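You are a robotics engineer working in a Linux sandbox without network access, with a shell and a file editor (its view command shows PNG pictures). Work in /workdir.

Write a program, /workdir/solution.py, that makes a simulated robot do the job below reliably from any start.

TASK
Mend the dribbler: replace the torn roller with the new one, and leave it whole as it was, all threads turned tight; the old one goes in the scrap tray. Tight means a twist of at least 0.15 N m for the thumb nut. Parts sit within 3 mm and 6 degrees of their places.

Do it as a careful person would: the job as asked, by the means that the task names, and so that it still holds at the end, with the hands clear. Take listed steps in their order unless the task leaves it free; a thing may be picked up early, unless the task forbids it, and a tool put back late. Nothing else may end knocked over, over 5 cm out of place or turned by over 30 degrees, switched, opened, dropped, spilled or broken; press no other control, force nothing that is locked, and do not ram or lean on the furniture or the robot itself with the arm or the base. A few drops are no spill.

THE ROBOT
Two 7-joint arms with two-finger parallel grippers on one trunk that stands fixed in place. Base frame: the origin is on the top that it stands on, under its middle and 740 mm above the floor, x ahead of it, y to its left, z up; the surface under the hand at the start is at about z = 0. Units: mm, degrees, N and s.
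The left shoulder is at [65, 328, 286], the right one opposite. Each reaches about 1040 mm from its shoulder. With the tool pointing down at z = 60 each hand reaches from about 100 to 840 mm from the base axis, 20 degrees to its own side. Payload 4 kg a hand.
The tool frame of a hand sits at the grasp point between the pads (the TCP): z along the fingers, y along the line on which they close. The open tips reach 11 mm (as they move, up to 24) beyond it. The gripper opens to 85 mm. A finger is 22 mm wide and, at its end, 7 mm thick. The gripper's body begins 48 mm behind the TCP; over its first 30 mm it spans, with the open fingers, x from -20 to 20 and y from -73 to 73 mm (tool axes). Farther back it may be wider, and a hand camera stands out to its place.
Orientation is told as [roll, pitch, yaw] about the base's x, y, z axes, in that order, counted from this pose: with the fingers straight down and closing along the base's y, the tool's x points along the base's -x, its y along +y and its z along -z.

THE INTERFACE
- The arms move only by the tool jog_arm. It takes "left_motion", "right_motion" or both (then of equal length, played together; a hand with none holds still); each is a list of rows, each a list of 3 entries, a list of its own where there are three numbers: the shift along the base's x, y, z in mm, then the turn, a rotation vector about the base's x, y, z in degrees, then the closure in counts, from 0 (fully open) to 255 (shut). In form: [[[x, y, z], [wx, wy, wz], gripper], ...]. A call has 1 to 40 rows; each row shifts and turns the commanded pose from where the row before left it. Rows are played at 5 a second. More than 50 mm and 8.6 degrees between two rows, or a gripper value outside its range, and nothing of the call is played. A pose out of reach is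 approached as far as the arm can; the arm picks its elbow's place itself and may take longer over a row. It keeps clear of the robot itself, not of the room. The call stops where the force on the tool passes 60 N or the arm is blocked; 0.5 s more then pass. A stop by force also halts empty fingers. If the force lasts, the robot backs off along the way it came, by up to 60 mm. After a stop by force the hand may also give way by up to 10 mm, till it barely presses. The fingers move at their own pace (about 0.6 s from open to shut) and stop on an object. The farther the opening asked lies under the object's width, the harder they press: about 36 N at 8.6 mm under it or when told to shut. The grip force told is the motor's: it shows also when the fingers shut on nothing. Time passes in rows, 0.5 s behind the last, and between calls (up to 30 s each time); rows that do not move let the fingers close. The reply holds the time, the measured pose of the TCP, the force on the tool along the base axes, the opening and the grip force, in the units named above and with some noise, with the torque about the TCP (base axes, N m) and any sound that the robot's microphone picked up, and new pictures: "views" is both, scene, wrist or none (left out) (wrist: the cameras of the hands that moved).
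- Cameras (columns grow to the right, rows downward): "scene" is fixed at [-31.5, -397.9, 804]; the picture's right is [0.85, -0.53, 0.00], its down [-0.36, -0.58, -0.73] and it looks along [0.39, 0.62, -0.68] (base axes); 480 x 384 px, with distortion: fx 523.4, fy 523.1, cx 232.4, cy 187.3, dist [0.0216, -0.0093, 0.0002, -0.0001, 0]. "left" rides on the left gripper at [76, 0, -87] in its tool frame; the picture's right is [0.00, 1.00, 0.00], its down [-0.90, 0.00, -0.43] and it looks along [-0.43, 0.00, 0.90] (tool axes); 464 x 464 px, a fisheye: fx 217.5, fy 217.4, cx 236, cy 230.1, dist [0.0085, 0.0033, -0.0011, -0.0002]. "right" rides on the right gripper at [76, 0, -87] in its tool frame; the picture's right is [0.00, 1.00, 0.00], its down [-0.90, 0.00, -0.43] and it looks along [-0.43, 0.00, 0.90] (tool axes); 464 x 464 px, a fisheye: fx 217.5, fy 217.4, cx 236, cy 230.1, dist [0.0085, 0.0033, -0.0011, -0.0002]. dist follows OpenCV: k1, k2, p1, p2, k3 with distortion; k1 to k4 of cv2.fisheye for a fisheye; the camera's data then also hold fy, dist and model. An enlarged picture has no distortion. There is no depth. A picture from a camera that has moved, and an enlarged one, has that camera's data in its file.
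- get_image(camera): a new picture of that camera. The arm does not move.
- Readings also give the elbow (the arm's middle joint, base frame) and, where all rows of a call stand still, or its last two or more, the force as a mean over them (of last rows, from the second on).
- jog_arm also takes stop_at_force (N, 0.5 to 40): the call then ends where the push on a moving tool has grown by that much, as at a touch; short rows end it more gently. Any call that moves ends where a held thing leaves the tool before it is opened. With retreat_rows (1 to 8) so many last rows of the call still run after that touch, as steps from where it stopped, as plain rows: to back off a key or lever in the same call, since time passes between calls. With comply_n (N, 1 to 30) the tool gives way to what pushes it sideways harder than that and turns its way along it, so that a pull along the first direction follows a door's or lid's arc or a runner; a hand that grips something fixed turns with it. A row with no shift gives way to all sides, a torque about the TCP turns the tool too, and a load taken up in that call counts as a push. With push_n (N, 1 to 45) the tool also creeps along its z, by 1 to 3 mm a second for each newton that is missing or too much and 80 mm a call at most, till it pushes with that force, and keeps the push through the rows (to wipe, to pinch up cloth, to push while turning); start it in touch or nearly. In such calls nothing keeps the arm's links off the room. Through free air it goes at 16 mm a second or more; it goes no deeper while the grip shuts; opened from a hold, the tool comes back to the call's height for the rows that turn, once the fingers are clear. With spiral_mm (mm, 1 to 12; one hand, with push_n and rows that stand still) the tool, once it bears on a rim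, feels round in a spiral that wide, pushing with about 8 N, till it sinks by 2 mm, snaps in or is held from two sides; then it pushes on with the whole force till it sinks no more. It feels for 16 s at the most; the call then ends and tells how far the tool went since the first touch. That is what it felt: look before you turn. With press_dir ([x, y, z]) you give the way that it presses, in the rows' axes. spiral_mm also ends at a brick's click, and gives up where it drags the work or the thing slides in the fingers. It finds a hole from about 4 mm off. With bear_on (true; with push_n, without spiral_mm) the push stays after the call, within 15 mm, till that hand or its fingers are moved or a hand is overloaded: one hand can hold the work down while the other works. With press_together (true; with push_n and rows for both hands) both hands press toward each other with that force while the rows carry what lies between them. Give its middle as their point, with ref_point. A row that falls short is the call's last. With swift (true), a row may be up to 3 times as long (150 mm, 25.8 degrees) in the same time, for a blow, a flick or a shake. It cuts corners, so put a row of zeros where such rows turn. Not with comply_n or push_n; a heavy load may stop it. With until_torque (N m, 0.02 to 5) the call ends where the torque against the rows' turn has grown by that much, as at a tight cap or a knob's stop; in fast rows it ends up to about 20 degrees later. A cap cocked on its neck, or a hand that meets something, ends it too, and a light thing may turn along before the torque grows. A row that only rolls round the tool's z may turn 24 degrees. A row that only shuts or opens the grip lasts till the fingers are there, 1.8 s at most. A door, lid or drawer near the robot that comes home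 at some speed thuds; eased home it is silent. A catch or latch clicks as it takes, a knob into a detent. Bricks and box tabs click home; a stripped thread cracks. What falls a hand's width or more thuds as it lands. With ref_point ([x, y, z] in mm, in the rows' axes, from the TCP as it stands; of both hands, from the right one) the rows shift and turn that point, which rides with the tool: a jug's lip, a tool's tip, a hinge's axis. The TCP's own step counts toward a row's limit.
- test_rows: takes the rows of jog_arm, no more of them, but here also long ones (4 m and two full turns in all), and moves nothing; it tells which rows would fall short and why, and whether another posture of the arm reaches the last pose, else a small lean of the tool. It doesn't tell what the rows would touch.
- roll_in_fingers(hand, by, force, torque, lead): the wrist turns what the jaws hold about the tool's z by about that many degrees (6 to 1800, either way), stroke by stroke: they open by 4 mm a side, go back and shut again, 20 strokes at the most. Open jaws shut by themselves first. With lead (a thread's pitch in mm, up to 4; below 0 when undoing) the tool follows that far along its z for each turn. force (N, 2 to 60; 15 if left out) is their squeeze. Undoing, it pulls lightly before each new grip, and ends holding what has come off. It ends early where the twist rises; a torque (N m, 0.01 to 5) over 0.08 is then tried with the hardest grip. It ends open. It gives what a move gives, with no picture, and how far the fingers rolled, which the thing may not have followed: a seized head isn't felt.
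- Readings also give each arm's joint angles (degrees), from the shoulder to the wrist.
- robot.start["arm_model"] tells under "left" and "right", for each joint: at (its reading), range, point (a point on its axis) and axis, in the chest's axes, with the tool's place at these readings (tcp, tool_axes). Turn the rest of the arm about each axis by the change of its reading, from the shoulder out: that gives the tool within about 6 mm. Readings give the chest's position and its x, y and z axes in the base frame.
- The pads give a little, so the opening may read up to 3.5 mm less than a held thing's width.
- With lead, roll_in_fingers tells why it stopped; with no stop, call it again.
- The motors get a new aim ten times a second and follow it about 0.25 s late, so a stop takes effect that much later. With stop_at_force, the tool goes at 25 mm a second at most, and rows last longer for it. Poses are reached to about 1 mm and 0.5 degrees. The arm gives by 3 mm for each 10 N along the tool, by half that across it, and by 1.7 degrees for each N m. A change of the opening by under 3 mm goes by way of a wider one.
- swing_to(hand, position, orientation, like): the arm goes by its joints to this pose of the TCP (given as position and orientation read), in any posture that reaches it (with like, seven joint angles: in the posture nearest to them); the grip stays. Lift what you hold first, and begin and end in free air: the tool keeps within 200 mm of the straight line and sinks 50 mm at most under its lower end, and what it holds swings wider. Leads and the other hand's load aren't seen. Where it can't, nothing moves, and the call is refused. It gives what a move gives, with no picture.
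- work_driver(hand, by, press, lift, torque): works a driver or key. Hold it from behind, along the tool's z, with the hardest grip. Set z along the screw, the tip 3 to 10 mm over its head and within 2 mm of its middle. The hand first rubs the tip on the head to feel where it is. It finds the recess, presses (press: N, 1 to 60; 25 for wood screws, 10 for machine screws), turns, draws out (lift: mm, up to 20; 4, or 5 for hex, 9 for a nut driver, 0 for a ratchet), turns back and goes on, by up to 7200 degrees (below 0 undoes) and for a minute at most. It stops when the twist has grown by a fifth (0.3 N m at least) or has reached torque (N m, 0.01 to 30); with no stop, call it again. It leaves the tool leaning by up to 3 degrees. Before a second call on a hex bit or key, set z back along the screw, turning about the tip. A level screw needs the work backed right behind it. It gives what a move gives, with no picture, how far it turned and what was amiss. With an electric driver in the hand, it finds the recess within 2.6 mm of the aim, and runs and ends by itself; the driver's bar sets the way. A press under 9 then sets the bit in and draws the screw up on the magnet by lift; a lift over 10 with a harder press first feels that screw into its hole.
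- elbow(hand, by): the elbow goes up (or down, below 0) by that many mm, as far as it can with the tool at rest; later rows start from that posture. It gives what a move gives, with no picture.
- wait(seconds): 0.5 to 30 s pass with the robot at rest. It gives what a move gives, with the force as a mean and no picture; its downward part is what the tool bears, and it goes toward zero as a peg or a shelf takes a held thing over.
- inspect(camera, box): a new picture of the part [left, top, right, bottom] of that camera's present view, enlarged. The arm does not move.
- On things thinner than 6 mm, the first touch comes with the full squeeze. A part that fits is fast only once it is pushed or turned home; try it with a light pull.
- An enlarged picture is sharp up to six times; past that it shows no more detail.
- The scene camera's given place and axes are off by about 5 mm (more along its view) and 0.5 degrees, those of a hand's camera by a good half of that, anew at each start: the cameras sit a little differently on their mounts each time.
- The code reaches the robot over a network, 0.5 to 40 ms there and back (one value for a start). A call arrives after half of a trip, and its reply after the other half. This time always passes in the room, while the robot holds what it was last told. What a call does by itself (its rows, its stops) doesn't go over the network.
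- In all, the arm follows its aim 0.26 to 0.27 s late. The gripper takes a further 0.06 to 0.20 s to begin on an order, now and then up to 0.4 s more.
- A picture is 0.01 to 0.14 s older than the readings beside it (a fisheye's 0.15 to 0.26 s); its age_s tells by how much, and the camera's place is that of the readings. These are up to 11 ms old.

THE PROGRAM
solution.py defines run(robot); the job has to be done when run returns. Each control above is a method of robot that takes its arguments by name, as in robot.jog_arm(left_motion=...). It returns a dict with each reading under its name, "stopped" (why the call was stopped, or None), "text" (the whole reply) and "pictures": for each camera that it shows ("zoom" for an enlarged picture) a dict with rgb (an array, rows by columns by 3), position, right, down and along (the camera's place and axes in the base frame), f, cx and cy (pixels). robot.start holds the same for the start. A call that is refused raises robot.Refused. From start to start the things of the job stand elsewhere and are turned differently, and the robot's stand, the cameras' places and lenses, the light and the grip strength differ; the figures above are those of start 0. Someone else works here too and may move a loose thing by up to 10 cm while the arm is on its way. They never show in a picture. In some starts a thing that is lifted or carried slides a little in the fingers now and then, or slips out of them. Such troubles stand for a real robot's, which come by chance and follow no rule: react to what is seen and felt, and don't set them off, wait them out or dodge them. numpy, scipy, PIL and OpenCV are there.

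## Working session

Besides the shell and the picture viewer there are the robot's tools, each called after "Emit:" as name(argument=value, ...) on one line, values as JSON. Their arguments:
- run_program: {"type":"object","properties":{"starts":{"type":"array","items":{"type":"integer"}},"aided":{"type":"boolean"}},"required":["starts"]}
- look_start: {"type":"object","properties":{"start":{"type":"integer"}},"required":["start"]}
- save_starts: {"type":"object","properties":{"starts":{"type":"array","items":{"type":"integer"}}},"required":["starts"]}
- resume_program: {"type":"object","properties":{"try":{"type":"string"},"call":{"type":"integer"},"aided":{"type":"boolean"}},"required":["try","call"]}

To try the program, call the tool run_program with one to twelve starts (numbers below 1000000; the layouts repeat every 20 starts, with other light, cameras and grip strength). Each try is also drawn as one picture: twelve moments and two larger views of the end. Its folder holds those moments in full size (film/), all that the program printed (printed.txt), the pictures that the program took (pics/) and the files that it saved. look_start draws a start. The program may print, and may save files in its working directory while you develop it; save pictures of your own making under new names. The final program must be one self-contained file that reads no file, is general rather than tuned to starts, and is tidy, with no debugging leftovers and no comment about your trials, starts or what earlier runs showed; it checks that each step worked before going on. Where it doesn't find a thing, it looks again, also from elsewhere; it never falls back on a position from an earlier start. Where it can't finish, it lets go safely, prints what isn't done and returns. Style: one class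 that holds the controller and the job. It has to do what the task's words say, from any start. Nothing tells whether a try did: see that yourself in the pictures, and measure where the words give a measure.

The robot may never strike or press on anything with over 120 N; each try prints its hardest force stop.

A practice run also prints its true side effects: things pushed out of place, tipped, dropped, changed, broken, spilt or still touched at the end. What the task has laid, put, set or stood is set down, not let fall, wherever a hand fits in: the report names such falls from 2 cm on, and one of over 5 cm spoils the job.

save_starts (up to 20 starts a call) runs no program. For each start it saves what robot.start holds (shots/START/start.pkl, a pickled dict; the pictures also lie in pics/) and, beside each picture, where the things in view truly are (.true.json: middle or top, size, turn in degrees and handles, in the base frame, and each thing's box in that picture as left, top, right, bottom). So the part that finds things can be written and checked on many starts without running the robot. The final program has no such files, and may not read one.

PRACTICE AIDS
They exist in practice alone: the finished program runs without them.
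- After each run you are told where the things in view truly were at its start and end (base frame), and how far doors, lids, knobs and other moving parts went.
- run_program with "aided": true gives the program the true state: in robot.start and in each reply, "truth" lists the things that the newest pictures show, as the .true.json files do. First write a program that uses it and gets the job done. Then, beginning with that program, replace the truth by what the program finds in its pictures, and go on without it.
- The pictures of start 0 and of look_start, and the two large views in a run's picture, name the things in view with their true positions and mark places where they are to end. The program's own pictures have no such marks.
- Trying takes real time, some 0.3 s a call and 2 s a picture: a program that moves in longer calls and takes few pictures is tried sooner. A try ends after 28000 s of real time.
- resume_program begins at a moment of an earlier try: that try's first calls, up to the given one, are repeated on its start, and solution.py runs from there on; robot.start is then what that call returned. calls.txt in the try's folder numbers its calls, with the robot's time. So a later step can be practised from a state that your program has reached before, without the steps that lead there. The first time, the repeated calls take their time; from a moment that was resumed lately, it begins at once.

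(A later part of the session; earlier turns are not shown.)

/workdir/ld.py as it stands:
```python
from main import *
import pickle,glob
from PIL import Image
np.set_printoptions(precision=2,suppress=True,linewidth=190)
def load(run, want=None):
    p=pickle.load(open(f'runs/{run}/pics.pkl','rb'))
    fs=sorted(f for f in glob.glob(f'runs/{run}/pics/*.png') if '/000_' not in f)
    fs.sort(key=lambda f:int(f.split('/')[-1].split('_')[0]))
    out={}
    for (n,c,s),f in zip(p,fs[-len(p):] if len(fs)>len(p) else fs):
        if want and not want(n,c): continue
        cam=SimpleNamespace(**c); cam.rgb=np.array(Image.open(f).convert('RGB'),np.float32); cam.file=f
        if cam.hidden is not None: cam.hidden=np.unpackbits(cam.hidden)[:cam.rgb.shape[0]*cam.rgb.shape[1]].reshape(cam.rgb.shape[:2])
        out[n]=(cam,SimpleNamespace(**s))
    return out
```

```bash
cd /workdir && sed -n 800,1180p main.py
```

```text
        """Moves through free air along these poses. If it cannot get to the last, it goes back the way it came."""
        goal, rest = way[-1], way
        for tolerance in (4, 4, 8):
            if self.play(self.rows_along(rest) + [self.row()]) and 'left the tool' not in self.reply['stopped']:
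                break
            if self.settle(tolerance) and norm(self.aim[:3, 3] - goal[:3, 3]) < tolerance:
                return
            rest = self.way_to(goal, 20)
        reached = np.argmax([likeness(pose, self.aim) for pose in way])
        self.play(self.rows_along(self.way_to(way[reached]) + way[:reached][::-1]) + [self.row()])
        self.settle()
        raise LookupError(f'the hand did not get to {goal[:3, 3].round()}')

    def move(self, goal, step=35.):
        self.follow(self.way_to(goal, step))

    def feel_to(self, goal, step=1.5, force=3.):
        """Moves gently towards the goal. Tells whether something was touched on the way."""
        return self.play(self.rows_along(self.way_to(goal, step)), stop_at_force=force)

    def set_fingers(self, opening):
        self.opening = opening
        if opening > SHUT:
            self.load, self.slack = None, 0.
        self.play([self.row()])

    def grips_width(self, item):
        return -5 < self.reading('gripper_width') - item.width < 2.5

    def raise_elbow(self):
        if not self.load and abs(self.wrist() - self.last_joint()) > 25:
            self.reply = self.robot.elbow(hand=self.hand, by=300)

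    def glide(self, goal, step=45.):
        """Moves through free air, turning the way that the wrist has room for, and keeps the elbow up."""
        self.raise_elbow()
        self.follow(self.roomy_way_to(goal, step))
        self.raise_elbow()

    def can_visit(self, goal):
        """Whether the arm can bring the tool down to the goal, and away again."""
        over, back = level(z=80) @ goal, goal @ level(z=-45)
        way = self.roomy_way_to(over, 45)[::3] + [over, goal, back, righted(level(z=70) @ back)]
        return 'fall short' not in self.robot.test_rows(**{f'{self.hand}_motion': self.rows_along(way)})['text']

    def choose(self, plans):
        """Of plans that each begin with a cost and a tool pose, the cheapest that the arm can carry out."""
        plans = sorted(plans, key=lambda plan: plan[0])[:200]
        costs = np.array([plan[0] for plan in plans], float)
        for _ in range(8):
            best = plans[costs.argmin()]
            if self.can_visit(best[1]):
                return best
            costs += [30 * likeness(plan[1], best[1]) ** .5 for plan in plans]
        return plans[0]

    def safe_height(self, start, end):
        """How high the tool must be on a straight way between two poses to pass over all that stands there."""
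        way = end[:2, 3] - start[:2, 3]
        share = np.clip((GRID[..., :2] - start[:2, 3]) @ way / max(way @ way, 1e-6), 0, 1)
        distance = norm(GRID[..., :2] - start[:2, 3] - share[..., None] * way, axis=-1)
        heights = self.heights()
        return max(heights[distance < 75].max() + 48, heights[distance < 110].max() - 40)

    def travel(self, goal, opening=None, step=45.):
        """Goes to the goal over whatever stands between. The goal is raised if it is lower than is safe."""
        safe = self.safe_height(self.aim, goal)
        if self.aim[2, 3] < safe - 4:
            self.move(righted(level(z=safe - self.aim[2, 3]) @ self.aim), 25)
        self.opening = opening or self.opening
        self.glide(level(z=max(safe - goal[2, 3], 0)) @ goal, step)

    def carry(self, goal):
        """Takes the load to over the goal, all the way as low as is safe, so that it has not far to fall."""
        way = self.roomy_way_to(goal, 18)
        heights = ndimage.maximum_filter(np.maximum(self.heights(), 26), 7) + 10 + self.slack
        body = np.vstack([hand_points(self.load.width), apply(self.held, solid(self.load.bounds))])
        swept = np.array([apply(level(z=-pose[2, 3]) @ pose, body) for pose in way])
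        lowest = ndimage.maximum_filter1d((heights[cells(swept)] - swept[..., 2]).max(1), 3)
        lowest[0] = max(lowest[0], self.aim[2, 3])
        steps = np.arange(len(way))
        profile = (lowest - 22 * abs(steps - steps[:, None])).max(1)
        way = [level(z=z - pose[2, 3]) @ pose for z, pose in zip(profile, way)]
        self.follow(self.way_to(way[0], 15) + way)

    def stand_aside(self):
        high = level(z=400 - self.aim[2, 3]) @ self.aim
        if not self.stretch(high):
            self.move(high)
        self.travel(self.upright(self.aside[self.hand][:3, 3], np.clip(self.wrist(), -140, 140)), step=25)

    def change_to(self, hand):
        if hand != self.hand:
            self.stand_aside()
            self.use(hand)

    def unflip_wrist(self):
        """Swings the wrist back if it has come to bend the other way, which leaves it no room to roll."""
        usual = self.robot.start[f'{self.hand}_joint angles']
        for spin in (0, 90, -90, 180):
            if self.reading('joint angles')[5] * usual[5] > 0:
                return
            self.stand_aside()
            *arm, twist, bend, roll = self.reading('joint angles')
            like = usual if spin else [*arm, wrap(twist + 180), -bend, wrap(roll + 180)]
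            with suppress(self.robot.Refused):
                self.reply = self.robot.swing_to(hand=self.hand, position=self.reading('position'), like=like,
                                                 orientation=[0, 0, float(wrap(tool_yaw(self.aim) + spin))])
            self.aim = self.tool()

    # ------------------------------------------------------------ looking

    def camera(self, picture):
        tint = table_tint(self.robot.start['pictures'][self.hand])
        return camera(picture, self.tool() @ self.mounts[self.hand], tint)

    def look(self):
        return self.camera(self.robot.get_image(camera=self.hand)['pictures'][self.hand])

    def look_close(self, points):
        """An enlarged picture of these points, taken with the arm at rest, with the fingers masked."""
        self.play([self.row()] * 2)
        whole = self.camera(self.robot.start['pictures'][self.hand])
        px = project(whole, points)
        half = np.clip(np.ptp(px, axis=0).max() / 2 + 14, 45, 150)
        middle = np.clip((px.min(0) + px.max(0)) / 2, half, whole.rgb.shape[0] - half)
        area = [int(v) for v in (*(middle - half), *(middle + half))]
        cam = self.camera(self.robot.inspect(camera=self.hand, box=area)['pictures']['zoom'])
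        cam.hidden = np.zeros(cam.rgb.shape[:2], np.uint8)
        for side in (-1, 1):
            finger = finger_points(self.reading('gripper_width') - 1, side, 45)
            fill_hull(cam.hidden, project(cam, apply(self.tool(), finger)))
        return cam

    def note(self, view):
        """Notes what the view shows to stand on the table."""
        self.view = view
        clutter = np.where(view.bare, 0., np.where(wooden(view.c), 12., 32.))
        clutter[shadow(view, apply(self.dribbler, np.vstack([PLATE, box(-25, 25, -58, 58, 0, 72)])))] = 0
        self.clutter[view.seen] = ndimage.median_filter(clutter, 3)[view.seen]
        return view

    def survey(self, x=40, y=-50, yaw=0):
        """Looks at the table from high over a place in the dribbler's frame."""
        stand = self.dribbler @ level(x, y, 330, yaw) @ DOWN
        self.travel(self.upright(stand[:3, 3], np.clip(self.wrist(stand), -160, 160)), None if self.load else WIDE)
        view = self.note(from_above(self.look(), laden=bool(self.load)))
        if not self.load and (yaw == 0 or self.leaflet is None):
            self.leaflet = spot_leaflet(view, self.dribbler) or self.leaflet
        return view

    def search(self, spot):
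        """Surveys the table from one place after another till spot(view) gives something."""
        for stand in ((40, -50, 0), (40, -190, 0), (-30, -50, 180), (-50, 60, 0), (0, -120, -90)):
            found = spot(self.survey(*stand))
            if found is not None:
                return found
        return None

    def look_round(self, spot):
        """Looks four ways from where the hand is, till spot(view) gives something."""
        for wrist in np.copysign(1, self.wrist()) * np.array([135, 45, -45, -135]):
            self.glide(self.upright(self.aim[:3, 3], wrist))
            found = spot(from_above(self.look()))
            if found is not None:
                return found
        return None

    def inland(self):
        """How far each cell lies inside what is known to be table; beyond that there may be walls."""
        known = [GRID[self.clutter == 0]] + [apply(self.shoulder(hand), ring(130, 0)) for hand in self.mounts]
        if self.leaflet:
            known.append(apply(self.leaflet.pose, box(0, LEAFLET_DEPTH - 40, *self.leaflet.span, 0, 0)))
        return ndimage.distance_transform_edt(footprint(np.vstack(known))) * CELL

    def heights(self):
        """How high things stand on each cell of the table."""
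        heights = self.clutter.copy()
        for block in BODY + COVER * self.covered:
            covered = footprint(apply(self.dribbler, block))
            heights[covered] = np.maximum(heights[covered], block[:, 2].max())
        if self.leaflet:
            x, y, _ = np.moveaxis(apply(inv(self.leaflet.pose), GRID), -1, 0)
            under = (x > -3) & (x < LEAFLET_DEPTH) & (y > self.leaflet.span[0]) & (y < self.leaflet.span[1])
            heights[under] = np.minimum((x[under] + 3) * LEAFLET_SLOPE, 268)
        return heights

    def spot_part(self, view, item, near):
        """Where the view shows such a part, if it lay on the table; of equal ones, the nearest to `near`."""
        needed = np.where(self.inland() > 40, .62, np.inf)
        for hand in self.mounts:
            needed[away(self.shoulder(hand)) < 170] = np.inf
        for cheek, stud in zip(CHEEKS, self.studs):
            needed[shadow(view, apply(self.dribbler, cheek))] += .25
            if item is NUT and stud.has_nut:
                needed[shadow(view, apply(stud.seat, NUT.bounds))] = np.inf
        ranked = []
        for merit, pose in sightings(view, item):
            doubt = sum(gap(pose, lead) < 25 for lead in self.false_leads)
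            if merit > needed[cells(pose[:3, 3])] and doubt < 3:
                ranked.append((gap(pose, near) + 200 * doubt - 1500 * merit, pose))
        return min(ranked, key=lambda entry: entry[0])[1] if ranked else None

    def find(self, item, near):
        """Roughly where a loose part lies. If it is not round the dribbler, both hands look farther afield."""
        def spot(view):
            return self.spot_part(self.note(view), item, near)

        rough = self.search(spot)
        for hand in (self.worker, self.helper):
            if rough is None:
                self.change_to(hand)
                self.stand_aside()
                rough = self.look_round(spot)
        self.change_to(self.worker)
        return required(rough, item.name)

    def look_down_on(self, item, rough):
        """Spots a part again from as nearly over it as the hand can safely get."""
        reach = away(self.shoulder())
        score = np.where((self.inland() > 150) & (reach > 270) & (reach < 560), -away(rough), -np.inf)
        self.travel(self.upright(peak(score) + 300 * UP, 0), WIDE)
        again = self.spot_part(self.note(from_above(self.look())), item, rough)
        if again is None or gap(again, rough) > 130:
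            raise LookupError(f'the {item.name} is not where it seemed to be')
        return again

    def locate(self, item, guesses, over):
        """Looks at a part from two sides, ending at the tool pose `over`, and gives its exact pose."""
        beside = min((over @ level(y=side) for side in (55, -55)),
                     key=lambda pose: max(self.safe_height(pose, pose), 120) + gap(pose, self.dribbler) / 10)
        cams, fits = [], []
        for pose in (beside, over):
            self.travel(pose, item.opening)
            if self.aim[2, 3] > pose[2, 3] + 20:
                self.travel(pose)
            cams.append(self.look_close(np.vstack([apply(guess, item.bounds) for guess in guesses])))
        for guess in guesses:
            fits.append(fit_part(cams, item, guess))
            if fits[-1][1] > .85:
                break
        pose, quality = max(fits, key=lambda found: found[1])
        if quality < .55:
            raise LookupError(f'the {item.name} is not where it was')
        return pose

    def doubt_load(self):
        self.slack = .8 * np.ptp(self.load.bounds, axis=0).max()

    def measure_load(self):
        """Finds anew how the part lies in the fingers, and lays it aside if that cannot be told."""
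        tool, item = self.tool(), self.load
        cam = self.look_close(apply(tool @ self.held, item.bounds))
        pose, quality = best_fit([cam], tool @ self.held, item.outlines, [3, .4, 3, .1, 3, .4], tool[:3, :3])
        if quality > .4:
            self.held, self.slack = inv(tool) @ pose, 0.
        else:
            self.doubt_load()
        if self.slack or not self.lies_square():
            self.park()
            raise LookupError(f'the {item.name} did not lie as it should in the fingers')

    # ------------------------------------------------------------ taking and putting down

    def plan_grasp(self, item, pose, seat):
        """The tool pose and opening that take the part most squarely, with room for the hand."""
        self.clutter[shadow(self.view, apply(pose, item.bounds))] = 0
        crowded = crowding(np.where(self.inland() > 0, self.heights(), 500))
        plans = []
        for opening in (item.opening, item.opening - 6):
            hand = hand_points(opening)
            for cost, grasp in grasps(item, pose):
                cost += crowded(apply(grasp, hand)) + self.strain(grasp) + (item.opening - opening) / 4
                cost += sum(12 * likeness(grasp, failed) for failed in self.failed_grasps)
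                if seat is not None and grasp[:3, 2] @ pose[:3, 2] < -.8:
                    cost += self.strain(seat @ inv(pose) @ grasp)
                plans.append((cost, grasp, opening))
        return self.choose(plans)[1:]

    def take(self, item, pose, grasp):
        """Comes down round a part from over it, shuts the fingers on it and lifts it."""
        opening = self.opening
        if self.feel_to(grasp, 5, 4) and apply(inv(grasp), self.aim[:3, 3])[2] > -9:
            self.move(self.aim @ level(z=-1.5))     # a finger stands on something beside the part
            self.set_fingers(item.width + 3)
            self.feel_to(grasp, 2, 4)
        arrived = (abs(apply(inv(grasp), self.tool()[:3, 3])) < [6, 4, 7]).all()
        if arrived:
            self.set_fingers(SHUT)
        if arrived and self.grips_width(item):
            self.load, self.held = item, inv(self.tool()) @ pose
            self.held[1, 3] = 0
            if item in (NEW_ROLLER, TORN_ROLLER):
                self.held = unrolled(self.held, -UP)
            if not self.feel_to(level(z=25) @ self.aim, 5, 15):
                return
        self.set_fingers(opening)
        self.move(self.aim @ level(z=-30))
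        raise LookupError(f'the fingers did not get the {item.name}')

    def pick_up(self, item, rough, seat=None):
        """Locates a part that was spotted and takes it, with a last look just before the hand comes down."""
        self.false_leads.append(rough)
        if gap(rough, frame(self.view.eye)) > 280:
            rough = self.look_down_on(item, rough)
        self.clutter[shadow(self.view, apply(rough, item.bounds * 1.15))] = 0
        grasp, opening = self.plan_grasp(item, rough, seat)
        if not self.inland()[cells(apply(grasp, hand_points(opening)))].all():
            raise LookupError(f'the {item.name} lies too near the edge of the table')
        self.failed_grasps.append(grasp)
        pose = self.locate(item, guesses_from(self.view.eye, item, rough), level(z=80) @ grasp)
        under = [stud for stud in self.studs if item is NUT and gap(pose, stud.seat) < 3]
        if under and under[0].has_nut:
            raise LookupError('the thumb nut that was seen is not a loose one')
        self.false_leads.pop()
        if under and pose[2, 2] > .9:
            return self.unscrew(under[0], THREAD_RISE - 1)
        if item is BRIDGE and pose[2, 2] < -abs(pose[2, 0]):
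            item = UPTURNED_BRIDGE
        first = self.failed_grasps.pop()
        grasp, opening = self.plan_grasp(item, pose, seat)
        self.failed_grasps += [first, grasp]
        self.travel(grasp @ level(z=-70), opening)
        self.move(grasp @ level(z=-42))
        cam = self.look_close(apply(pose, item.bounds))
        still, quality = fit_pose([cam], pose, item.outlines, [4, 4, .01, .01, .01, 3])
        if quality < .45 or gap(still, pose) > 4:
            raise LookupError(f'the {item.name} has moved')
        self.take(item, pose, grasp)
        self.failed_grasps.clear()

    def fetch(self, item, near, seat=None):
        """Finds a loose part and picks it up. The other hand brings it back if it has strayed out of reach."""
        rough = self.find(item, near)
        if self.stretch(self.plan_grasp(item, rough, seat)[0]) > 4 or gap(rough, self.aside[self.helper]) < 180:
            self.change_to(self.helper)
            self.pick_up(item, rough)
            self.park()
            raise LookupError(f'the {item.name} had strayed out of reach')
        self.pick_up(item, rough, seat)

    def lies_square(self):
        """Whether the load lies in the fingers so that it can be seated."""
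        return self.held[2, 2] < -np.cos(np.radians(8)) and abs(self.held[0, 3]) < 11

    def hold(self, item, seat):
        """Gets a part squarely into the fingers, if need be by laying it down and taking it anew."""
        for _ in range(4):
            if not self.load:
                self.fetch(item, seat, None if item is NUT else seat)
            if self.lies_square():
                return
            self.park()
        raise LookupError(f'the {item.name} cannot be taken squarely')

    def laying_pose(self):
        """The tool pose that lays the load down at the origin, as nearly upright as the hand can lean."""
        tool = inv(self.held)
        if self.load is UPTURNED_BRIDGE:
            tool = pitched(132) @ tool
        else:
            lean = wrap(np.degrees(np.arctan2(tool[2, 0], -tool[2, 2])) - 90) + 90
            tool = frame(axes=turn((np.clip(lean, *LEANS) - lean) * tool[:3, 1])) @ tool
        body = np.vstack([hand_points(self.load.width), apply(self.held, self.load.bounds)])
        return level(0, 0, -apply(tool, body)[:, 2].min(), heading(self.aim) - heading(tool)) @ tool

    def free_place(self):
        """The tool pose that lays the load on bare table near the dribbler, with room for it and for the hand."""
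        item, heights = self.load, self.heights()
        clear = ndimage.distance_transform_edt(ndimage.binary_closing(heights == 0)) * CELL
        open_air = ndimage.distance_transform_edt(heights < 80) * CELL
        cost = away(self.aim) / 40 + np.maximum(item.room - clear, 0) / 4 + np.maximum(135 - open_air, 0) / 10
        for pose, distance in ((self.dribbler, 220), (self.shoulder(self.worker), 600)):
            cost += np.maximum(away(pose) - distance, 0) / 15
        keep_off = [(self.shoulder(self.worker), 290), (level(), 190), (self.aside[self.helper], 260)]
        for pose, distance in keep_off + [(place, 60) for place in self.bad_places]:
            cost += np.maximum(distance + 50 - away(pose), 0) / 40 + np.maximum(distance - away(pose), 0) / 4
        roomy = clear[::5, ::5] > .7 * item.room
        if not roomy.any():
            raise LookupError('there is no free place on the table')
        places = GRID[::5, ::5][roomy]
```

```bash
cd /workdir && sed -n 1180,1545p main.py
```

```text
        places = GRID[::5, ::5][roomy]
        crossed = heights[cells(np.linspace(self.aim[:3, 3], places, 24))] > 0
        cost = cost[::5, ::5][roomy] + crossed.mean(0) * away(self.aim)[::5, ::5][roomy] / 20
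        flat, crowded, hand = self.laying_pose(), crowding(heights), hand_points(item.opening)
        goals = [(cost[k], level(*places[k], yaw) @ flat) for k in np.argsort(cost)[:80] for yaw in range(0, 360, 45)]

        def awkwardness(goal):
            near_helper = max(250 - gap(goal @ level(z=-WRIST), self.shoulder(self.helper)), 0)
            return crowded(apply(goal, hand)) + 2 * self.strain(goal) + near_helper / 20
        return self.choose([(cost + awkwardness(goal), goal) for cost, goal in goals])[1]

    def lay(self, goal):
        """Lowers the load till it rests, with the tool at about the goal, and lets go."""
        item = self.load
        self.move(level(z=18 + self.slack) @ goal, 20)
        if not self.feel_to(level(z=-10) @ goal, 2.5) or self.aim[2, 3] > goal[2, 3] + 15 + self.slack:
            self.doubt_load()
            raise LookupError(f'the {item.name} did not come to rest where it should')
        self.clutter[footprint(apply(self.aim @ self.held, item.bounds))] = 32
        self.set_fingers(item.opening)
        self.move(self.aim @ level(z=-45), 15)

    def look_past_load(self, points):
        """An enlarged picture of these points, with the load masked too."""
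        cam = self.look_close(points)
        fill_hull(cam.hidden, project(cam, apply(self.tool() @ self.held, self.load.bounds * 1.1)))
        return cam

    def park(self):
        """Lays the load on the bare table."""
        item = self.load
        for _ in range(5):
            goal = self.free_place()
            try:
                self.carry(goal)
                ground = np.vstack([ring(share * item.room, 0) for share in (.3, .5)]) + goal[:3, 3] * [1, 1, 0]
                cam = self.look_past_load(ground)
                shown = ground[visible(cam, project(cam, ground)[None])[0]]
                if len(shown) == 0 or not_table(colours(cam, shown)).mean() < .25:
                    return self.lay(goal)
            except LookupError:
                if not self.load:
                    raise
            self.bad_places.append(goal)
        raise RuntimeError(f'the {item.name} cannot be put down')

    def clear_away(self, item):
        """Lays a loose part on the table, unless it has already come to lie clear of the dribbler."""
        if not self.load:
            rough = self.find(item, self.dribbler)
            if not footprint(apply(self.dribbler, box(-90, 80, -115, 115, 0, 0)))[cells(rough[:3, 3])]:
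                return
            self.pick_up(item, rough)
        self.park()

    def persist(self, step, *arguments):
        """Does a step, and begins it anew if a part turns out not to be where it should."""
        for _ in range(10):
            try:
                if self.worker and not self.load:
                    self.change_to(self.worker)
                    self.unflip_wrist()
                return step(*arguments)
            except LookupError as trouble:
                print(f'Trying again: {trouble}.')
        raise RuntimeError('the step failed every time')

    # ------------------------------------------------------------ getting ready

    def get_ready(self):
        views = []
        for hand in ('left', 'right'):
            self.use(hand)
            views.append(from_above(self.look()))
        seen = [pose for pose in map(spot_dribbler, views) if pose is not None]
        self.dribbler = seen[-1] if seen else self.seek_dribbler()
        for view in views:
            self.note(view)
        self.aside = {hand: self.waiting_place(hand) for hand in self.mounts}
        right_reaches = gap(self.dribbler, self.shoulder('right')) < 620
        self.worker, self.helper = ('right', 'left') if right_reaches else ('left', 'right')
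        self.use(self.helper)

    def seek_dribbler(self):
        """Looks all round with each hand, from higher up."""
        for hand in ('right', 'left'):
            self.use(hand)
            self.move(level(z=400 - self.aim[2, 3]) @ self.aim)
            pose = self.look_round(spot_dribbler)
            if pose is not None:
                return pose
        raise RuntimeError('the dribbler is not to be seen')

    def waiting_place(self, hand):
        """A place for a hand that is high and away from the work, but well over the table."""
        reach = away(self.shoulder(hand))
        score = np.minimum(self.inland(), 160) * 2 + np.minimum(away(self.dribbler), 360) - reach / 10
        return frame(peak(np.where((reach > 215) & (reach < 450) & (GRID[..., 0] >= 230), score, -np.inf)) + 400 * UP)

    def calibrate(self):
        """Finds the dribbler's exact pose and the camera's on the hand from views all round."""
        self.dribbler = required(self.search(spot_dribbler), 'dribbler')
        cams, sense = [], 1 if self.wrist() > 0 else -1
        for wrist, x, y, z in ((135, 40, -50, 175), (135, 30, 45, 125), (45, 30, -45, 150),
                               (-45, 30, 45, 130), (-45, 40, -50, 175), (-135, 30, 45, 150)):
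            self.travel(self.upright(self.dribbler[:3, 3], sense * wrist) @ DOWN @ level(x, y, z) @ DOWN)
            cams.append(self.look_close(apply(self.dribbler, np.vstack([PLATE, *STUDS]))))

        def scene(x):
            pose, slip = self.dribbler @ level(x[0], x[1], 0, x[2]), nudged(np.eye(4), x[3:])
            moved = [SimpleNamespace(**{**vars(cam), 'pose': cam.pose @ slip}) for cam in cams]
            return [(cam, *item) for cam in moved
                    for item in ((pose, PLATE_OUTLINE), (pose @ BRIDGE_SEAT, BRIDGE_OUTLINE))]

        x, quality = fit(scene, [8, 8, 5, 3, 3, 3, .5, .5, .5])
        if quality < .5:
            raise LookupError('the dribbler does not look as it should')
        self.dribbler = self.dribbler @ level(x[0], x[1], 0, x[2])
        self.mounts[self.hand] = self.mounts[self.hand] @ nudged(np.eye(4), x[3:])
        for stud, seat in zip(self.studs, NUT_SEATS):
            stud.seat = self.dribbler @ seat

    # ------------------------------------------------------------ the thumb nuts

    def straddle(self, stud, rise):
        """Puts the open fingers round a nut that is this high over its seat, with the wrist in the middle."""
        self.travel(self.upright(stud.seat[:3, 3] + 65 * UP, 0), NUT_OPENING)
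        if self.feel_to(self.upright(stud.seat[:3, 3] + (rise + NUT.hold + 7) * UP, 0), 5, 4):
            self.move(level(z=30) @ self.aim)
            raise LookupError('something is in the way of the fingers at a thumb nut')

    def regrip(self, stud, rise, wrist):
        """Lets go of a nut on its stud, rolls the wrist to this angle and takes the nut again."""
        self.opening = NUT_OPENING
        over = self.upright(stud.seat[:3, 3] + (rise + NUT.hold + 7) * UP, self.wrist())
        rows = [self.row()] * 2 + self.rows_along(self.way_to(over)) + self.rolling(wrist - self.wrist())
        if self.play(rows + [self.row(-7 * UP)]) or not self.settle():
            raise LookupError('the fingers met something at a thumb nut')
        self.set_fingers(SHUT)
        stud.has_nut = self.grips_width(NUT)
        if not stud.has_nut:
            self.set_fingers(NUT_OPENING)
            raise LookupError('the thumb nut is not on its stud')

    def comes_off(self):
        """Pulls lightly at the nut in the fingers, and tells whether it follows."""
        before = self.tool()[2, 3]
        self.play([self.row(5 * UP)] + [self.row()] * 3)
        follows = self.tool()[2, 3] - before > 3 and self.reading('mean force')[2] > -3
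        self.play([self.row(-5 * UP)])
        return follows

    def unscrew(self, stud, start=0.):
        """Begins with the nut this high over its seat, and ends with it off its thread, in the fingers."""
        self.straddle(stud, start)
        for stroke in range(24):
            rise = min(start + stroke * STROKE_RISE, THREAD_RISE)
            self.regrip(stud, rise, -SWING)
            self.play(self.rolling(2 * SWING) + [self.row(STROKE_RISE * UP)])
            if rise > THREAD_RISE - 1.5 and self.comes_off() and self.grips_width(NUT):
                self.load, self.held, stud.has_nut = NUT, DOWN @ level(z=-NUT.hold), False
                return
        raise RuntimeError('a thumb nut does not come off')

    def take_nut_off(self, stud):
        if stud.has_nut:
            self.survey()
            self.unscrew(stud)
        self.clear_away(NUT)

    def put_nut_on(self, stud):
        """Lowers a nut over the stud, down to where the thread begins."""
        self.hold(NUT, stud.seat)
        self.measure_load()
        start = stud.seat[:3, 3] + THREAD_RISE * UP
        axes = self.upright(start, np.clip(self.wrist(), -SWING, SWING))[:3, :3]
        goal = frame(start - axes @ self.held[:3, 3], axes)
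        self.carry(goal)
        self.move(level(z=14) @ goal, 15)
        self.feel_to(level(z=-4) @ goal)
        if self.aim[2, 3] > goal[2, 3] + 4.5:
            self.play([self.row()] * 5, push_n=8, spiral_mm=4)
        if not -3.5 < self.aim[2, 3] - goal[2, 3] < 4.5:
            self.park()
            raise LookupError('the thumb nut did not go over the stud')
        self.set_fingers(NUT_OPENING)
        stud.has_nut = True

    def start_thread(self, stud):
        """Turns a nut that lies on its stud till it holds against a pull."""
        self.straddle(stud, THREAD_RISE)
        for _ in range(5):
            self.regrip(stud, THREAD_RISE, SWING)
            self.play([self.row(-2 * UP)] + self.rolling(-2 * SWING), until_torque=.15)
            if not self.comes_off():
                return
        self.set_fingers(NUT_OPENING)
        stud.has_nut = False
        raise LookupError('the thread does not take the thumb nut')

    def bears_twist(self, stud):
        """Turns the nut on in small steps, and tells whether it stands firm against the full twist."""
        self.regrip(stud, 0, 40)
        twists = [0.]
        for _ in range(26):
            self.play(self.rolling(-3) + [self.row()])
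            twists.append(self.reading('moment')[2])
            if np.mean(twists[-2:]) > TIGHT:
                return True
        return np.convolve(twists, np.ones(3) / 3).max() > .19

    def nut_is_down(self, stud):
        """Lets go of a nut and feels for its top with the shut fingers."""
        top = frame(apply(stud.seat, [0, 0, NUT.bounds[:, 2].max() + TIP]), self.aim[:3, :3])
        self.set_fingers(NUT_OPENING)
        self.move(level(z=10) @ top, 15)
        self.set_fingers(SHUT)
        touched = self.feel_to(level(z=-4) @ top)
        rise = self.aim[2, 3] - top[2, 3]
        self.move(level(z=25) @ top, 15)
        return touched and rise < 2

    def screw_on(self, stud):
        if not stud.has_nut:
            self.put_nut_on(stud)
        self.start_thread(stud)
        for stroke in range(1, 20):
            self.regrip(stud, max(THREAD_RISE - stroke * STROKE_RISE, 0), SWING)
            rows = [self.row(-STROKE_RISE * UP)] + self.rolling(-2 * SWING)
            if self.play(rows, until_torque=.15) and self.bears_twist(stud):
                break
        else:
            raise RuntimeError('a thumb nut does not get tight')
        if not self.nut_is_down(stud):
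            self.unscrew(stud)
            raise LookupError('the thumb nut jammed on its thread')

    # ------------------------------------------------------------ the bridge and the rollers

    def take_bridge_off(self):
        self.clear_away(BRIDGE)
        self.covered = False

    def take_torn_roller(self):
        """Takes it from its seat or, if the fingers find nothing there, from wherever it lies."""
        pose = self.dribbler @ ROLLER_SEAT
        grasp = min((pose @ level(z=TORN_ROLLER.hold, yaw=yaw) @ DOWN for yaw in (0, 180)), key=self.strain)
        self.travel(level(z=45) @ grasp, TORN_ROLLER.opening)
        try:
            self.take(TORN_ROLLER, pose, grasp)
        except LookupError:
            self.fetch(TORN_ROLLER, self.dribbler)

    def lies_in(self, tray):
        """Whether the last survey shows the torn roller inside the tray."""
        roller = self.spot_part(self.view, TORN_ROLLER, tray)
        if roller is not None and (abs(apply(inv(tray) @ roller, [[-48, 0, 0], [48, 0, 0]])) > TRAY.max(0)).any():
            return False
        return not is_empty(self.view.cam, tray)

    def scrap_torn_roller(self):
        tray = required(self.search(spot_tray), 'scrap tray')
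        if self.load:
            self.measure_load()
        elif self.roller_out and self.lies_in(tray):
            return
        else:
            self.take_torn_roller()
            self.roller_out = True
        goal = min((tray @ level(z=13, yaw=yaw) @ inv(self.held) for yaw in (0, 180)), key=self.strain)
        self.carry(goal)
        cam = self.look_past_load(apply(tray, TRAY))
        exact, quality = fit_pose([cam], tray, [TRAY_OUTLINE], [10, 10, .01, .01, .01, 8])
        if quality < .4:
            raise LookupError('the scrap tray has moved')
        self.lay(exact @ inv(tray) @ goal)
        if is_empty(self.look_close(apply(exact, TRAY)), exact):
            raise LookupError('the torn roller is not in the scrap tray')

    def bring_over(self, seat, height):
        """Carries the load to this height over its seat, and gives the tool pose that seats it."""
        self.carry(seat @ inv(self.held))
        self.measure_load()
        goal = seat @ inv(self.held)
        self.move(level(z=height) @ goal, 15)
        return goal

    def check_seated(self, item, seat):
        self.move(level(z=30) @ self.aim, 15)
        error = inv(seat) @ self.locate(item, [seat], level(z=25) @ self.aim)
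        if norm(error[:3, 3]) > 4.5 or norm(turn_vector(error[:3, :3])) > 4:
            raise LookupError(f'the {item.name} does not sit right')

    def seat_new_roller(self):
        seat = self.dribbler @ ROLLER_SEAT
        self.hold(NEW_ROLLER, seat)
        goal = self.bring_over(seat, 15)
        self.feel_to(level(z=-2.5) @ goal)
        for swing in (1.5, 3):
            if self.aim[2, 3] < goal[2, 3] + 3:
                break
            along = seat[:3, 0] * swing / 8
            wiggle = [self.row(along)] * 8 + [self.row(-along)] * 16 + [self.row(along)] * 8
            self.play([self.row()] * 3 + wiggle, push_n=3)
            self.feel_to(level(z=-2.5) @ goal)
        if self.aim[2, 3] > goal[2, 3] + 3:
            self.park()
            raise LookupError('the new roller did not go into its seat')
        self.set_fingers(NEW_ROLLER.opening)
        self.check_seated(NEW_ROLLER, seat)

    def seat_bridge(self):
        seat = self.dribbler @ BRIDGE_SEAT
        self.hold(BRIDGE, seat)
        goal = self.bring_over(seat, 28)
        self.feel_to(level(z=-3) @ goal, 2, 4)
        if self.aim[2, 3] > goal[2, 3] + 3:
            self.play([self.row()] * 5, push_n=8, spiral_mm=4)
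        if self.aim[2, 3] > goal[2, 3] + 3:
            self.park()
            raise LookupError('the bridge did not go over the studs')
        self.set_fingers(BRIDGE.opening)
        self.check_seated(BRIDGE, seat)
        self.covered = True

    # ------------------------------------------------------------ the job

    def let_go(self):
        """Lays down what the hand still holds, and takes the hand clear."""
        try:
            if self.load:
                self.park()
            self.set_fingers(max(self.opening, NUT_OPENING))
            self.move(level(z=np.clip(250 - self.aim[2, 3], 0, 130)) @ self.aim)
        except (LookupError, RuntimeError, self.robot.Refused) as trouble:
            print(f'The hand could not be taken clear: {trouble}.')

    def mend(self):
        steps = [
            ('find the dribbler', self.get_ready),
            ('measure where it stands', self.calibrate),
            ('take the first nut off', self.take_nut_off, self.studs[0]),
            ('take the second nut off', self.take_nut_off, self.studs[1]),
            ('take the bridge off', self.take_bridge_off),
            ('put the torn roller in the scrap tray', self.scrap_torn_roller),
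            ('seat the new roller', self.seat_new_roller),
            ('put the bridge back', self.seat_bridge),
            ('screw the first nut tight', self.screw_on, self.studs[0]),
            ('screw the second nut tight', self.screw_on, self.studs[1]),
        ]
        for done, (_, *step) in enumerate(steps):
            try:
                self.persist(*step)
            except Exception as trouble:
                print(f'Stopped: {trouble}. Not done: {"; ".join(name for name, *_ in steps[done:])}.')
                break
        else:
            print('The dribbler is mended.')
        self.let_go()


def run(robot):
    DribblerMender(robot).mend()
```

```bash
cd /workdir && cat dev.py; cat tw5.py; cat build.sh; cat ed.py; cat lh.sh lg.sh t27.py
```

```text
# ======================= DEV HARNESS =======================
import pickle, time, traceback
np.set_printoptions(precision=2, suppress=True, linewidth=200)
_LOG = open('log.txt', 'w')
_S = SimpleNamespace(n=0, truth=[], m=None, depth=0, pics=[], clock=0)
def log(*a):
    _print(' ' * _S.depth, *a, file=_LOG); _LOG.flush()
_print = print
def print(*a):
    _print(f'[{_S.n} t={_S.clock:.0f}]', *a); log('!!', *a)
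def P(p):
    if isinstance(p, np.ndarray) and p.shape == (4, 4):
        q = p @ DOWN if p[2, 2] < 0 else p
        return f'{p[:3, 3]} {Rotation.from_matrix(q[:3, :3]).as_euler("xyz", degrees=True)}'
    if isinstance(p, np.ndarray) and p.size > 20: return '[..]'
    if hasattr(p, 'name'): return p.name
    if isinstance(p, tuple): return ' '.join(map(P, p))
    if isinstance(p, (SimpleNamespace, list)) or callable(p): return '.'
    return str(p)
class Proxy:
    def __init__(s, r): s.r = r; s.start = r.start; s.Refused = r.Refused
    def __getattr__(s, name):
        def f(**k):
            r = getattr(s.r, name)(**k); _S.n += 1; m = _S.m; h = m.hand
            if r.get('truth'): _S.truth = r['truth']
            if h + '_position' in r:
                _S.clock = r['clock']
                rows = k.get(h + '_motion', [])
                o = {a: b for a, b in k.items() if 'motion' not in a}
                log(f'#{_S.n} {r["clock"]:.0f} {len(rows)}r', o or '', r[h + '_position'], r[h + '_orientation'], 'F', r.get(h + '_mean force', r[h + '_contact_force']), 'M', r[h + '_moment'], 'w', r[h + '_gripper_width'], 'j7', r[h + '_joint angles'][6], 'ez', round(r[h + '_elbow'][2]), (r['stopped'] or '')[:110])
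                extra = [l for l in r['text'].split('\n') if l and not l.startswith(('left_', 'right_', 'chest', 'clock')) and 'truth' not in l[:10]]
                extra = [l for l in extra if any(w in l.lower() for w in ('sound', 'thud', 'click', 'crack', 'hear', 'spiral', 'sank', 'short', 'reach'))]
                if extra: log('   >>', ' | '.join(extra)[:300])
            else:
                log(f'#{_S.n}', name, k if name != 'test_rows' else r['text'][:150].replace('\n', ' '))
            return r
        return f
def truth(*names):
    for t in _S.truth:
        if any(n in t['name'] for n in names): log('   TRUTH', t['name'], t.get('centre'), t.get('yaw'), t.get('tilt'))
def _wrap(name, after=None):
    f = getattr(DribblerMender, name)
    def g(self, *a, **k):
        log('>', name, *map(P, a)); _S.depth += 1
        try:
            r = f(self, *a, **k)
            if r is not None and name not in ('survey',): log('=', P(r))
            if after: after(self, r, *a)
            return r
        finally: _S.depth -= 1
    setattr(DribblerMender, name, g)
def _keep(name):
    f = getattr(DribblerMender, name)
    def g(self, *a):
        cam = f(self, *a)
        _S.pics.append((_S.n, {k: v for k, v in vars(cam).items() if k != 'rgb'} | {'hidden': None if cam.hidden is None else np.packbits(cam.hidden)},
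                        dict(tool=self.tool(), held=self.held, load=self.load and self.load.name, dribbler=self.dribbler, truth=_S.truth, mount=self.mounts[self.hand])))
        pickle.dump(_S.pics, open('pics.pkl', 'wb'))
        return cam
    setattr(DribblerMender, name, g)
_keep('look'); _keep('look_close')
_fit = fit
def fit(scene, spread, reaches=(24, 12, 6, 3)):
    x, q = _fit(scene, spread, reaches); log('   fit', x, round(q, 2)); return x, q
for _n in ('stand_aside', 'survey', 'plan_grasp', 'take', 'fetch', 'find', 'pick_up', 'carry', 'change_to', 'look_down_on', 'look_round', 'lay', 'park', 'unscrew', 'put_nut_on', 'bears_twist', 'screw_on', 'straddle', 'start_thread', 'nut_is_down', 'free_place', 'scrap_torn_roller', 'bring_over', 'check_seated', 'seat_new_roller', 'seat_bridge', 'spot_part', 'let_go'):
    if hasattr(DribblerMender, _n): _wrap(_n)
_wrap('calibrate', lambda m, r: (log('dribbler', P(m.dribbler), 'mount', m.mounts[m.hand][:3, 3]), truth('bridge')))
_wrap('locate', lambda m, r, item, *a: truth(item.name))
_wrap('measure_load', lambda m, r: (log('held', P(m.held), 'world', P(m.tool() @ m.held)), truth(m.load.name)))
def run(robot):
    m = _S.m = DribblerMender(Proxy(robot))
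    if 'TWEAK' in globals(): TWEAK(m)
    try:
        m.mend()
    except Exception:
        print(traceback.format_exc())
    print('end')

# many drops per start
def drop_on_carry(m, goal, at):
    proxy = m.robot
    real = Proxy.__getattr__(proxy, 'jog_arm')
    def jog(**k):
        del proxy.jog_arm
        rows = k[m.hand + '_motion']
        moving = [i for i, r in enumerate(rows) if norm(r[0]) > .3] or [0]
        n = moving[int(at * len(moving))]
        wide = int((85 - m.load.width - 14) * 3)
        rows = rows[:n] + [[r[0], r[1], wide] for r in (rows + [m.row()] * 3)[n:n + 2]] + [[[0, 0, 0], [0, 0, 0], wide]] * 2 + [[[0, 0, 20], [0, 0, 0], wide]]
        log('INJECTED drop of', m.load.name, 'row', n, 'of', len(k[m.hand + '_motion']))
        r = real(**{m.hand + '_motion': rows[:40]})
        r = real(**{m.hand + '_motion': [[[0, 0, 0], [0, 0, 0], 255]]})
        return dict(r, stopped='the held thing left the tool')
    proxy.jog_arm = jog
    try:
        m.carry(goal)
    except LookupError:
        pass
def series(m, rng, item, seat, count, target=None):
    for k in range(count):
        try:
            m.measure_load()
            outward = rng.random() < .5 or item is TORN_ROLLER
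            axes = m.upright(seat[:3, 3], np.clip(m.wrist(), -120, 120))[:3, :3]
            at_seat = frame(seat[:3, 3] - axes @ m.held[:3, 3], axes) if item is NUT else seat @ inv(m.held)
            if outward:
                m.carry(at_seat)
                drop_on_carry(m, m.free_place() if target is None else target(), rng.random() ** 1.5 * (.6 if target else 1))
            else:
                drop_on_carry(m, at_seat, rng.random() ** .6)
        except LookupError as e:
            print('(harness:', e, ')')
        n0, tries = _S.n, []
        def again():
            tries.append(1)
            m.hold(item, seat) if item is not TORN_ROLLER else (m.load or m.take_torn_roller(), m.measure_load())
        try:
            m.persist(again)
            print('OK', item.name, 'calls', n0, _S.n, 'tries', len(tries))
        except RuntimeError as e:
            print('FAILED', item.name, 'calls', n0, _S.n, e)
            truth(item.name)
            m.false_leads.clear(); m.failed_grasps.clear()
            return False
    return True
_say = print
def print(*a):
    (log if str(a[0]).startswith('Trying') else _say)(*(('!!',) + a if str(a[0]).startswith('Trying') else a))
def run(robot):
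    m = _S.m = DribblerMender(Proxy(robot))
    rng = np.random.default_rng(int(robot.start['pictures']['right']['rgb'].astype(int).sum()) + SEED)
    try:
        m.persist(m.get_ready); m.persist(m.calibrate)
        for stud in m.studs:
            m.persist(m.take_nut_off, stud) if stud is m.studs[0] else (m.survey(), m.unscrew(stud))
        series(m, rng, NUT, m.studs[1].seat, COUNTS[0]) and m.persist(m.clear_away, NUT)
        seat = m.dribbler @ BRIDGE_SEAT
        m.persist(m.hold, BRIDGE, seat); m.persist(m.clear_away, BRIDGE); m.covered = False
        if COUNTS[1]:
            m.persist(m.hold, BRIDGE, seat)
            series(m, rng, BRIDGE, seat, COUNTS[1]) and m.persist(m.clear_away, BRIDGE)
        seat = m.dribbler @ ROLLER_SEAT
        tray = m.search(spot_tray)
        m.persist(m.take_torn_roller); m.roller_out = True
        series(m, rng, TORN_ROLLER, seat, COUNTS[2], lambda: min((tray @ level(z=13, yaw=yaw) @ inv(m.held) for yaw in (0, 180)), key=m.strain)) and m.persist(m.scrap_torn_roller)
        if COUNTS[3]:
            m.persist(m.hold, NEW_ROLLER, seat)
            series(m, rng, NEW_ROLLER, seat, COUNTS[3]) and m.persist(m.seat_new_roller)
    except Exception:
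        print(traceback.format_exc()[-600:])
    m.let_go()
SEED, COUNTS = 1, (0, 7, 4, 0)
#!/bin/sh
cat main.py dev.py $1 > solution.py
def edit(*pairs, f='/workdir/main.py'):
    s = open(f).read()
    for a, b in zip(pairs[::2], pairs[1::2]):
        assert s.count(a) == 1, (s.count(a), a)
        s = s.replace(a, b)
    open(f, 'w').write(s)
#!/bin/sh
# lh.sh RUN FROM TO : headlines only
grep -v ' fit \[' runs/$1/log.txt | awk "/#$2 /,/#$3 /" | awk '/^ *#/{n=$1} /!!|TRUTH|> take |> lay|> park|INJECT|change_to left|held /{print n, $0} /> locate/{l=1} l&&/^ *=/{print n,"located",$0; l=0}' | sed 's/  */ /g' | cut -c1-${4:-150}
#!/bin/sh
# lg.sh RUN FROM TO : condensed log
grep -v ' fit \[' runs/$1/log.txt | awk "/#$2 /,/#$3 /" | grep -v "out of reach, appr\|by.: 300\|inspect\|get_image\|> change_to right\|> survey\|> spot_part\|> find" | sed 's/ F \[[^]]*\] M \[[^]]*\]//; s/  */ /g' | cut -c1-${4:-170}
from ov import *
import sys
ims=[]
for a in sys.argv[1:]:
    if '_' in a: D=load(a); continue
    n=int(a)
    k=min(D,key=lambda k:abs(k-n)); im=np.ascontiguousarray(D[k][0].rgb.astype(np.uint8)); cv2.putText(im,str(k),(5,20),0,.7,(255,255,255),2); ims.append(cv2.resize(im,(380,380),interpolation=cv2.INTER_AREA))
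sheet(ims,4)
```

```bash
cd /workdir && cp main.py main_v5.py && cat ov.py | head -60; ./lh.sh 026_start1 1 9000 | grep -n "cannot\|FAILED\|park" | head -30; ls runs | tail -12
```

```text
from ld import *
def overlay(cam, pose, outlines, extra=None, reach=6, scale=1):
    img=np.ascontiguousarray(cam.rgb.clip(0,255).astype(np.uint8))
    if scale!=1: img=cv2.resize(img,None,fx=scale,fy=scale,interpolation=cv2.INTER_CUBIC)
    S=lambda p: tuple(int(round(v)) for v in (np.array(p)+.5)*scale-.5)
    for o in outlines:
        px=project(cam,apply(pose,o.rim(cam,pose)))
        for a,b in zip(px,np.roll(px,-1,0)): cv2.line(img,S(a),S(b),(0,255,255),1)
        pts,n,m,_=trace(cam,pose,o,reach)
        for p in m: cv2.circle(img,S(p),1,(255,0,255),-1)
    if cam.hidden is not None:
        h=cv2.resize(cam.hidden,img.shape[1::-1],interpolation=cv2.INTER_NEAREST)
        cs=cv2.findContours(h,cv2.RETR_LIST,cv2.CHAIN_APPROX_NONE)[0]; cv2.drawContours(img,cs,-1,(255,255,0),1)
    return img
def sheet(imgs, cols, name='m.png'):
    h=max(i.shape[0] for i in imgs); w=max(i.shape[1] for i in imgs)
    rows=(len(imgs)+cols-1)//cols
    out=np.zeros((rows*h,cols*w,3),np.uint8)
    for k,i in enumerate(imgs): out[k//cols*h:k//cols*h+i.shape[0],k%cols*w:k%cols*w+i.shape[1]]=i
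    Image.fromarray(out).save(name)
2:#61 > park
4:#106 > park
9:#134 > park
27:#210 > park
28:#230 !! FAILED bridge calls 192 230 the bridge cannot be put down
58:#337 > park
80:#444 > park
025_start28
025_start29
025_start30
025_start31
026_start0
026_start1
026_start10
026_start12
026_start13
026_start16
026_start2
026_start4
```

```bash
cd /workdir && ./lg.sh 026_start1 205 231 200; cat ld.py | head -40
```

```text
 #205 400 2r [243.1, 37.8, 67.9] [0.8, -31.7, 2.7] w 46.4 j7 26.4 ez 599 
 #206 401 2r [243.0, 37.7, 67.8] [0.8, -31.7, 2.7] w 46.4 j7 26.4 ez 599 
 > take bridge [295.02 41.95 25.31] [ -1.29 -58.54 -175.54] [265.77 40.15 32. ] [ 0.79 -31.46 2.94]
 #208 404 9r {'stop_at_force': 4} [265.4, 39.4, 31.0] [0.8, -31.7, 2.7] w 46.4 j7 21.8 ez 576 
 #209 405 1r [265.2, 39.7, 31.2] [1.1, -31.5, 2.9] w 29.9 j7 21.7 ez 577 
 #210 407 5r {'stop_at_force': 15} [265.6, 40.6, 56.4] [1.1, -31.5, 2.9] w 29.9 j7 26.8 ez 596 
 > park
 > free_place
 #211 test_rows every row is in reach
 = [166.67 210.37 41.36] [-0.07 60. 2.94]
 > carry [166.67 210.37 41.36] [-0.07 60. 2.94]
 #212 414 23r [167.4, 210.6, 79.8] [0.3, 59.9, 3.3] w 29.9 j7 106.4 ez 302 
 #213 415 2r [167.5, 210.5, 79.9] [0.2, 59.9, 3.3] w 29.9 j7 106.4 ez 302 
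 > free_place
 #215 test_rows every row is in reach
 = [116.67 180.38 41.36] [-0.07 60. 3.02]
 > carry [116.67 180.38 41.36] [-0.07 60. 3.02]
 #216 422 23r [116.5, 180.7, 79.7] [0.1, 60.1, 3.1] w 29.9 j7 101.6 ez 306 
 #217 423 2r [116.4, 180.7, 79.8] [0.1, 60.0, 3.2] w 29.9 j7 101.6 ez 306 
 > free_place
 #219 test_rows every row is in reach
 = [ 304.99 -144.45 41.36] [ -0.07 60. -41.97]
 > carry [ 304.99 -144.45 41.36] [ -0.07 60. -41.97]
 #220 434 40r [305.4, -145.2, 80.2] [0.0, 60.0, -42.1] w 29.9 j7 107.3 ez 372 
 #221 435 2r [305.3, -145.1, 80.3] [0.0, 59.9, -42.1] w 29.9 j7 107.3 ez 372 
 > free_place
 #223 test_rows every row is in reach
 = [296.67 -99.62 41.36] [-0.07 60. 3.01]
 > carry [296.67 -99.62 41.36] [-0.07 60. 3.01]
 #224 444 25r [297.5, -99.7, 81.0] [0.2, 60.0, 3.3] w 29.9 j7 124.7 ez 370 
 #225 444 2r [297.6, -99.7, 81.1] [0.2, 59.9, 3.3] w 29.9 j7 124.7 ez 375 
 > free_place
 #227 test_rows every row is in reach
 = [ 324.99 -204.45 41.36] [ -0.07 60. -41.94]
 > carry [ 324.99 -204.45 41.36] [ -0.07 60. -41.94]
 #228 453 26r [325.1, -204.7, 79.9] [0.1, 60.1, -41.7] w 29.9 j7 113.8 ez 385 
 #229 454 2r [325.2, -204.8, 80.0] [0.1, 60.0, -41.7] w 29.9 j7 113.8 ez 382 
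 !! FAILED bridge calls 192 230 the bridge cannot be put down
 TRUTH bearing bridge [315.0, -196.0, 61.0] -131.0 29
 #231 456 9r [324.5, -204.5, 116.5] [-0.1, 0.0, -41.9] w 29.9 j7 74.4 ez 658 
from main import *
import pickle,glob
from PIL import Image
np.set_printoptions(precision=2,suppress=True,linewidth=190)
def load(run, want=None):
    p=pickle.load(open(f'runs/{run}/pics.pkl','rb'))
    fs=sorted(f for f in glob.glob(f'runs/{run}/pics/*.png') if '/000_' not in f)
    fs.sort(key=lambda f:int(f.split('/')[-1].split('_')[0]))
    out={}
    for (n,c,s),f in zip(p,fs[-len(p):] if len(fs)>len(p) else fs):
        if want and not want(n,c): continue
        cam=SimpleNamespace(**c); cam.rgb=np.array(Image.open(f).convert('RGB'),np.float32); cam.file=f
        if cam.hidden is not None: cam.hidden=np.unpackbits(cam.hidden)[:cam.rgb.shape[0]*cam.rgb.shape[1]].reshape(cam.rgb.shape[:2])
        out[n]=(cam,SimpleNamespace(**s))
    return out
```

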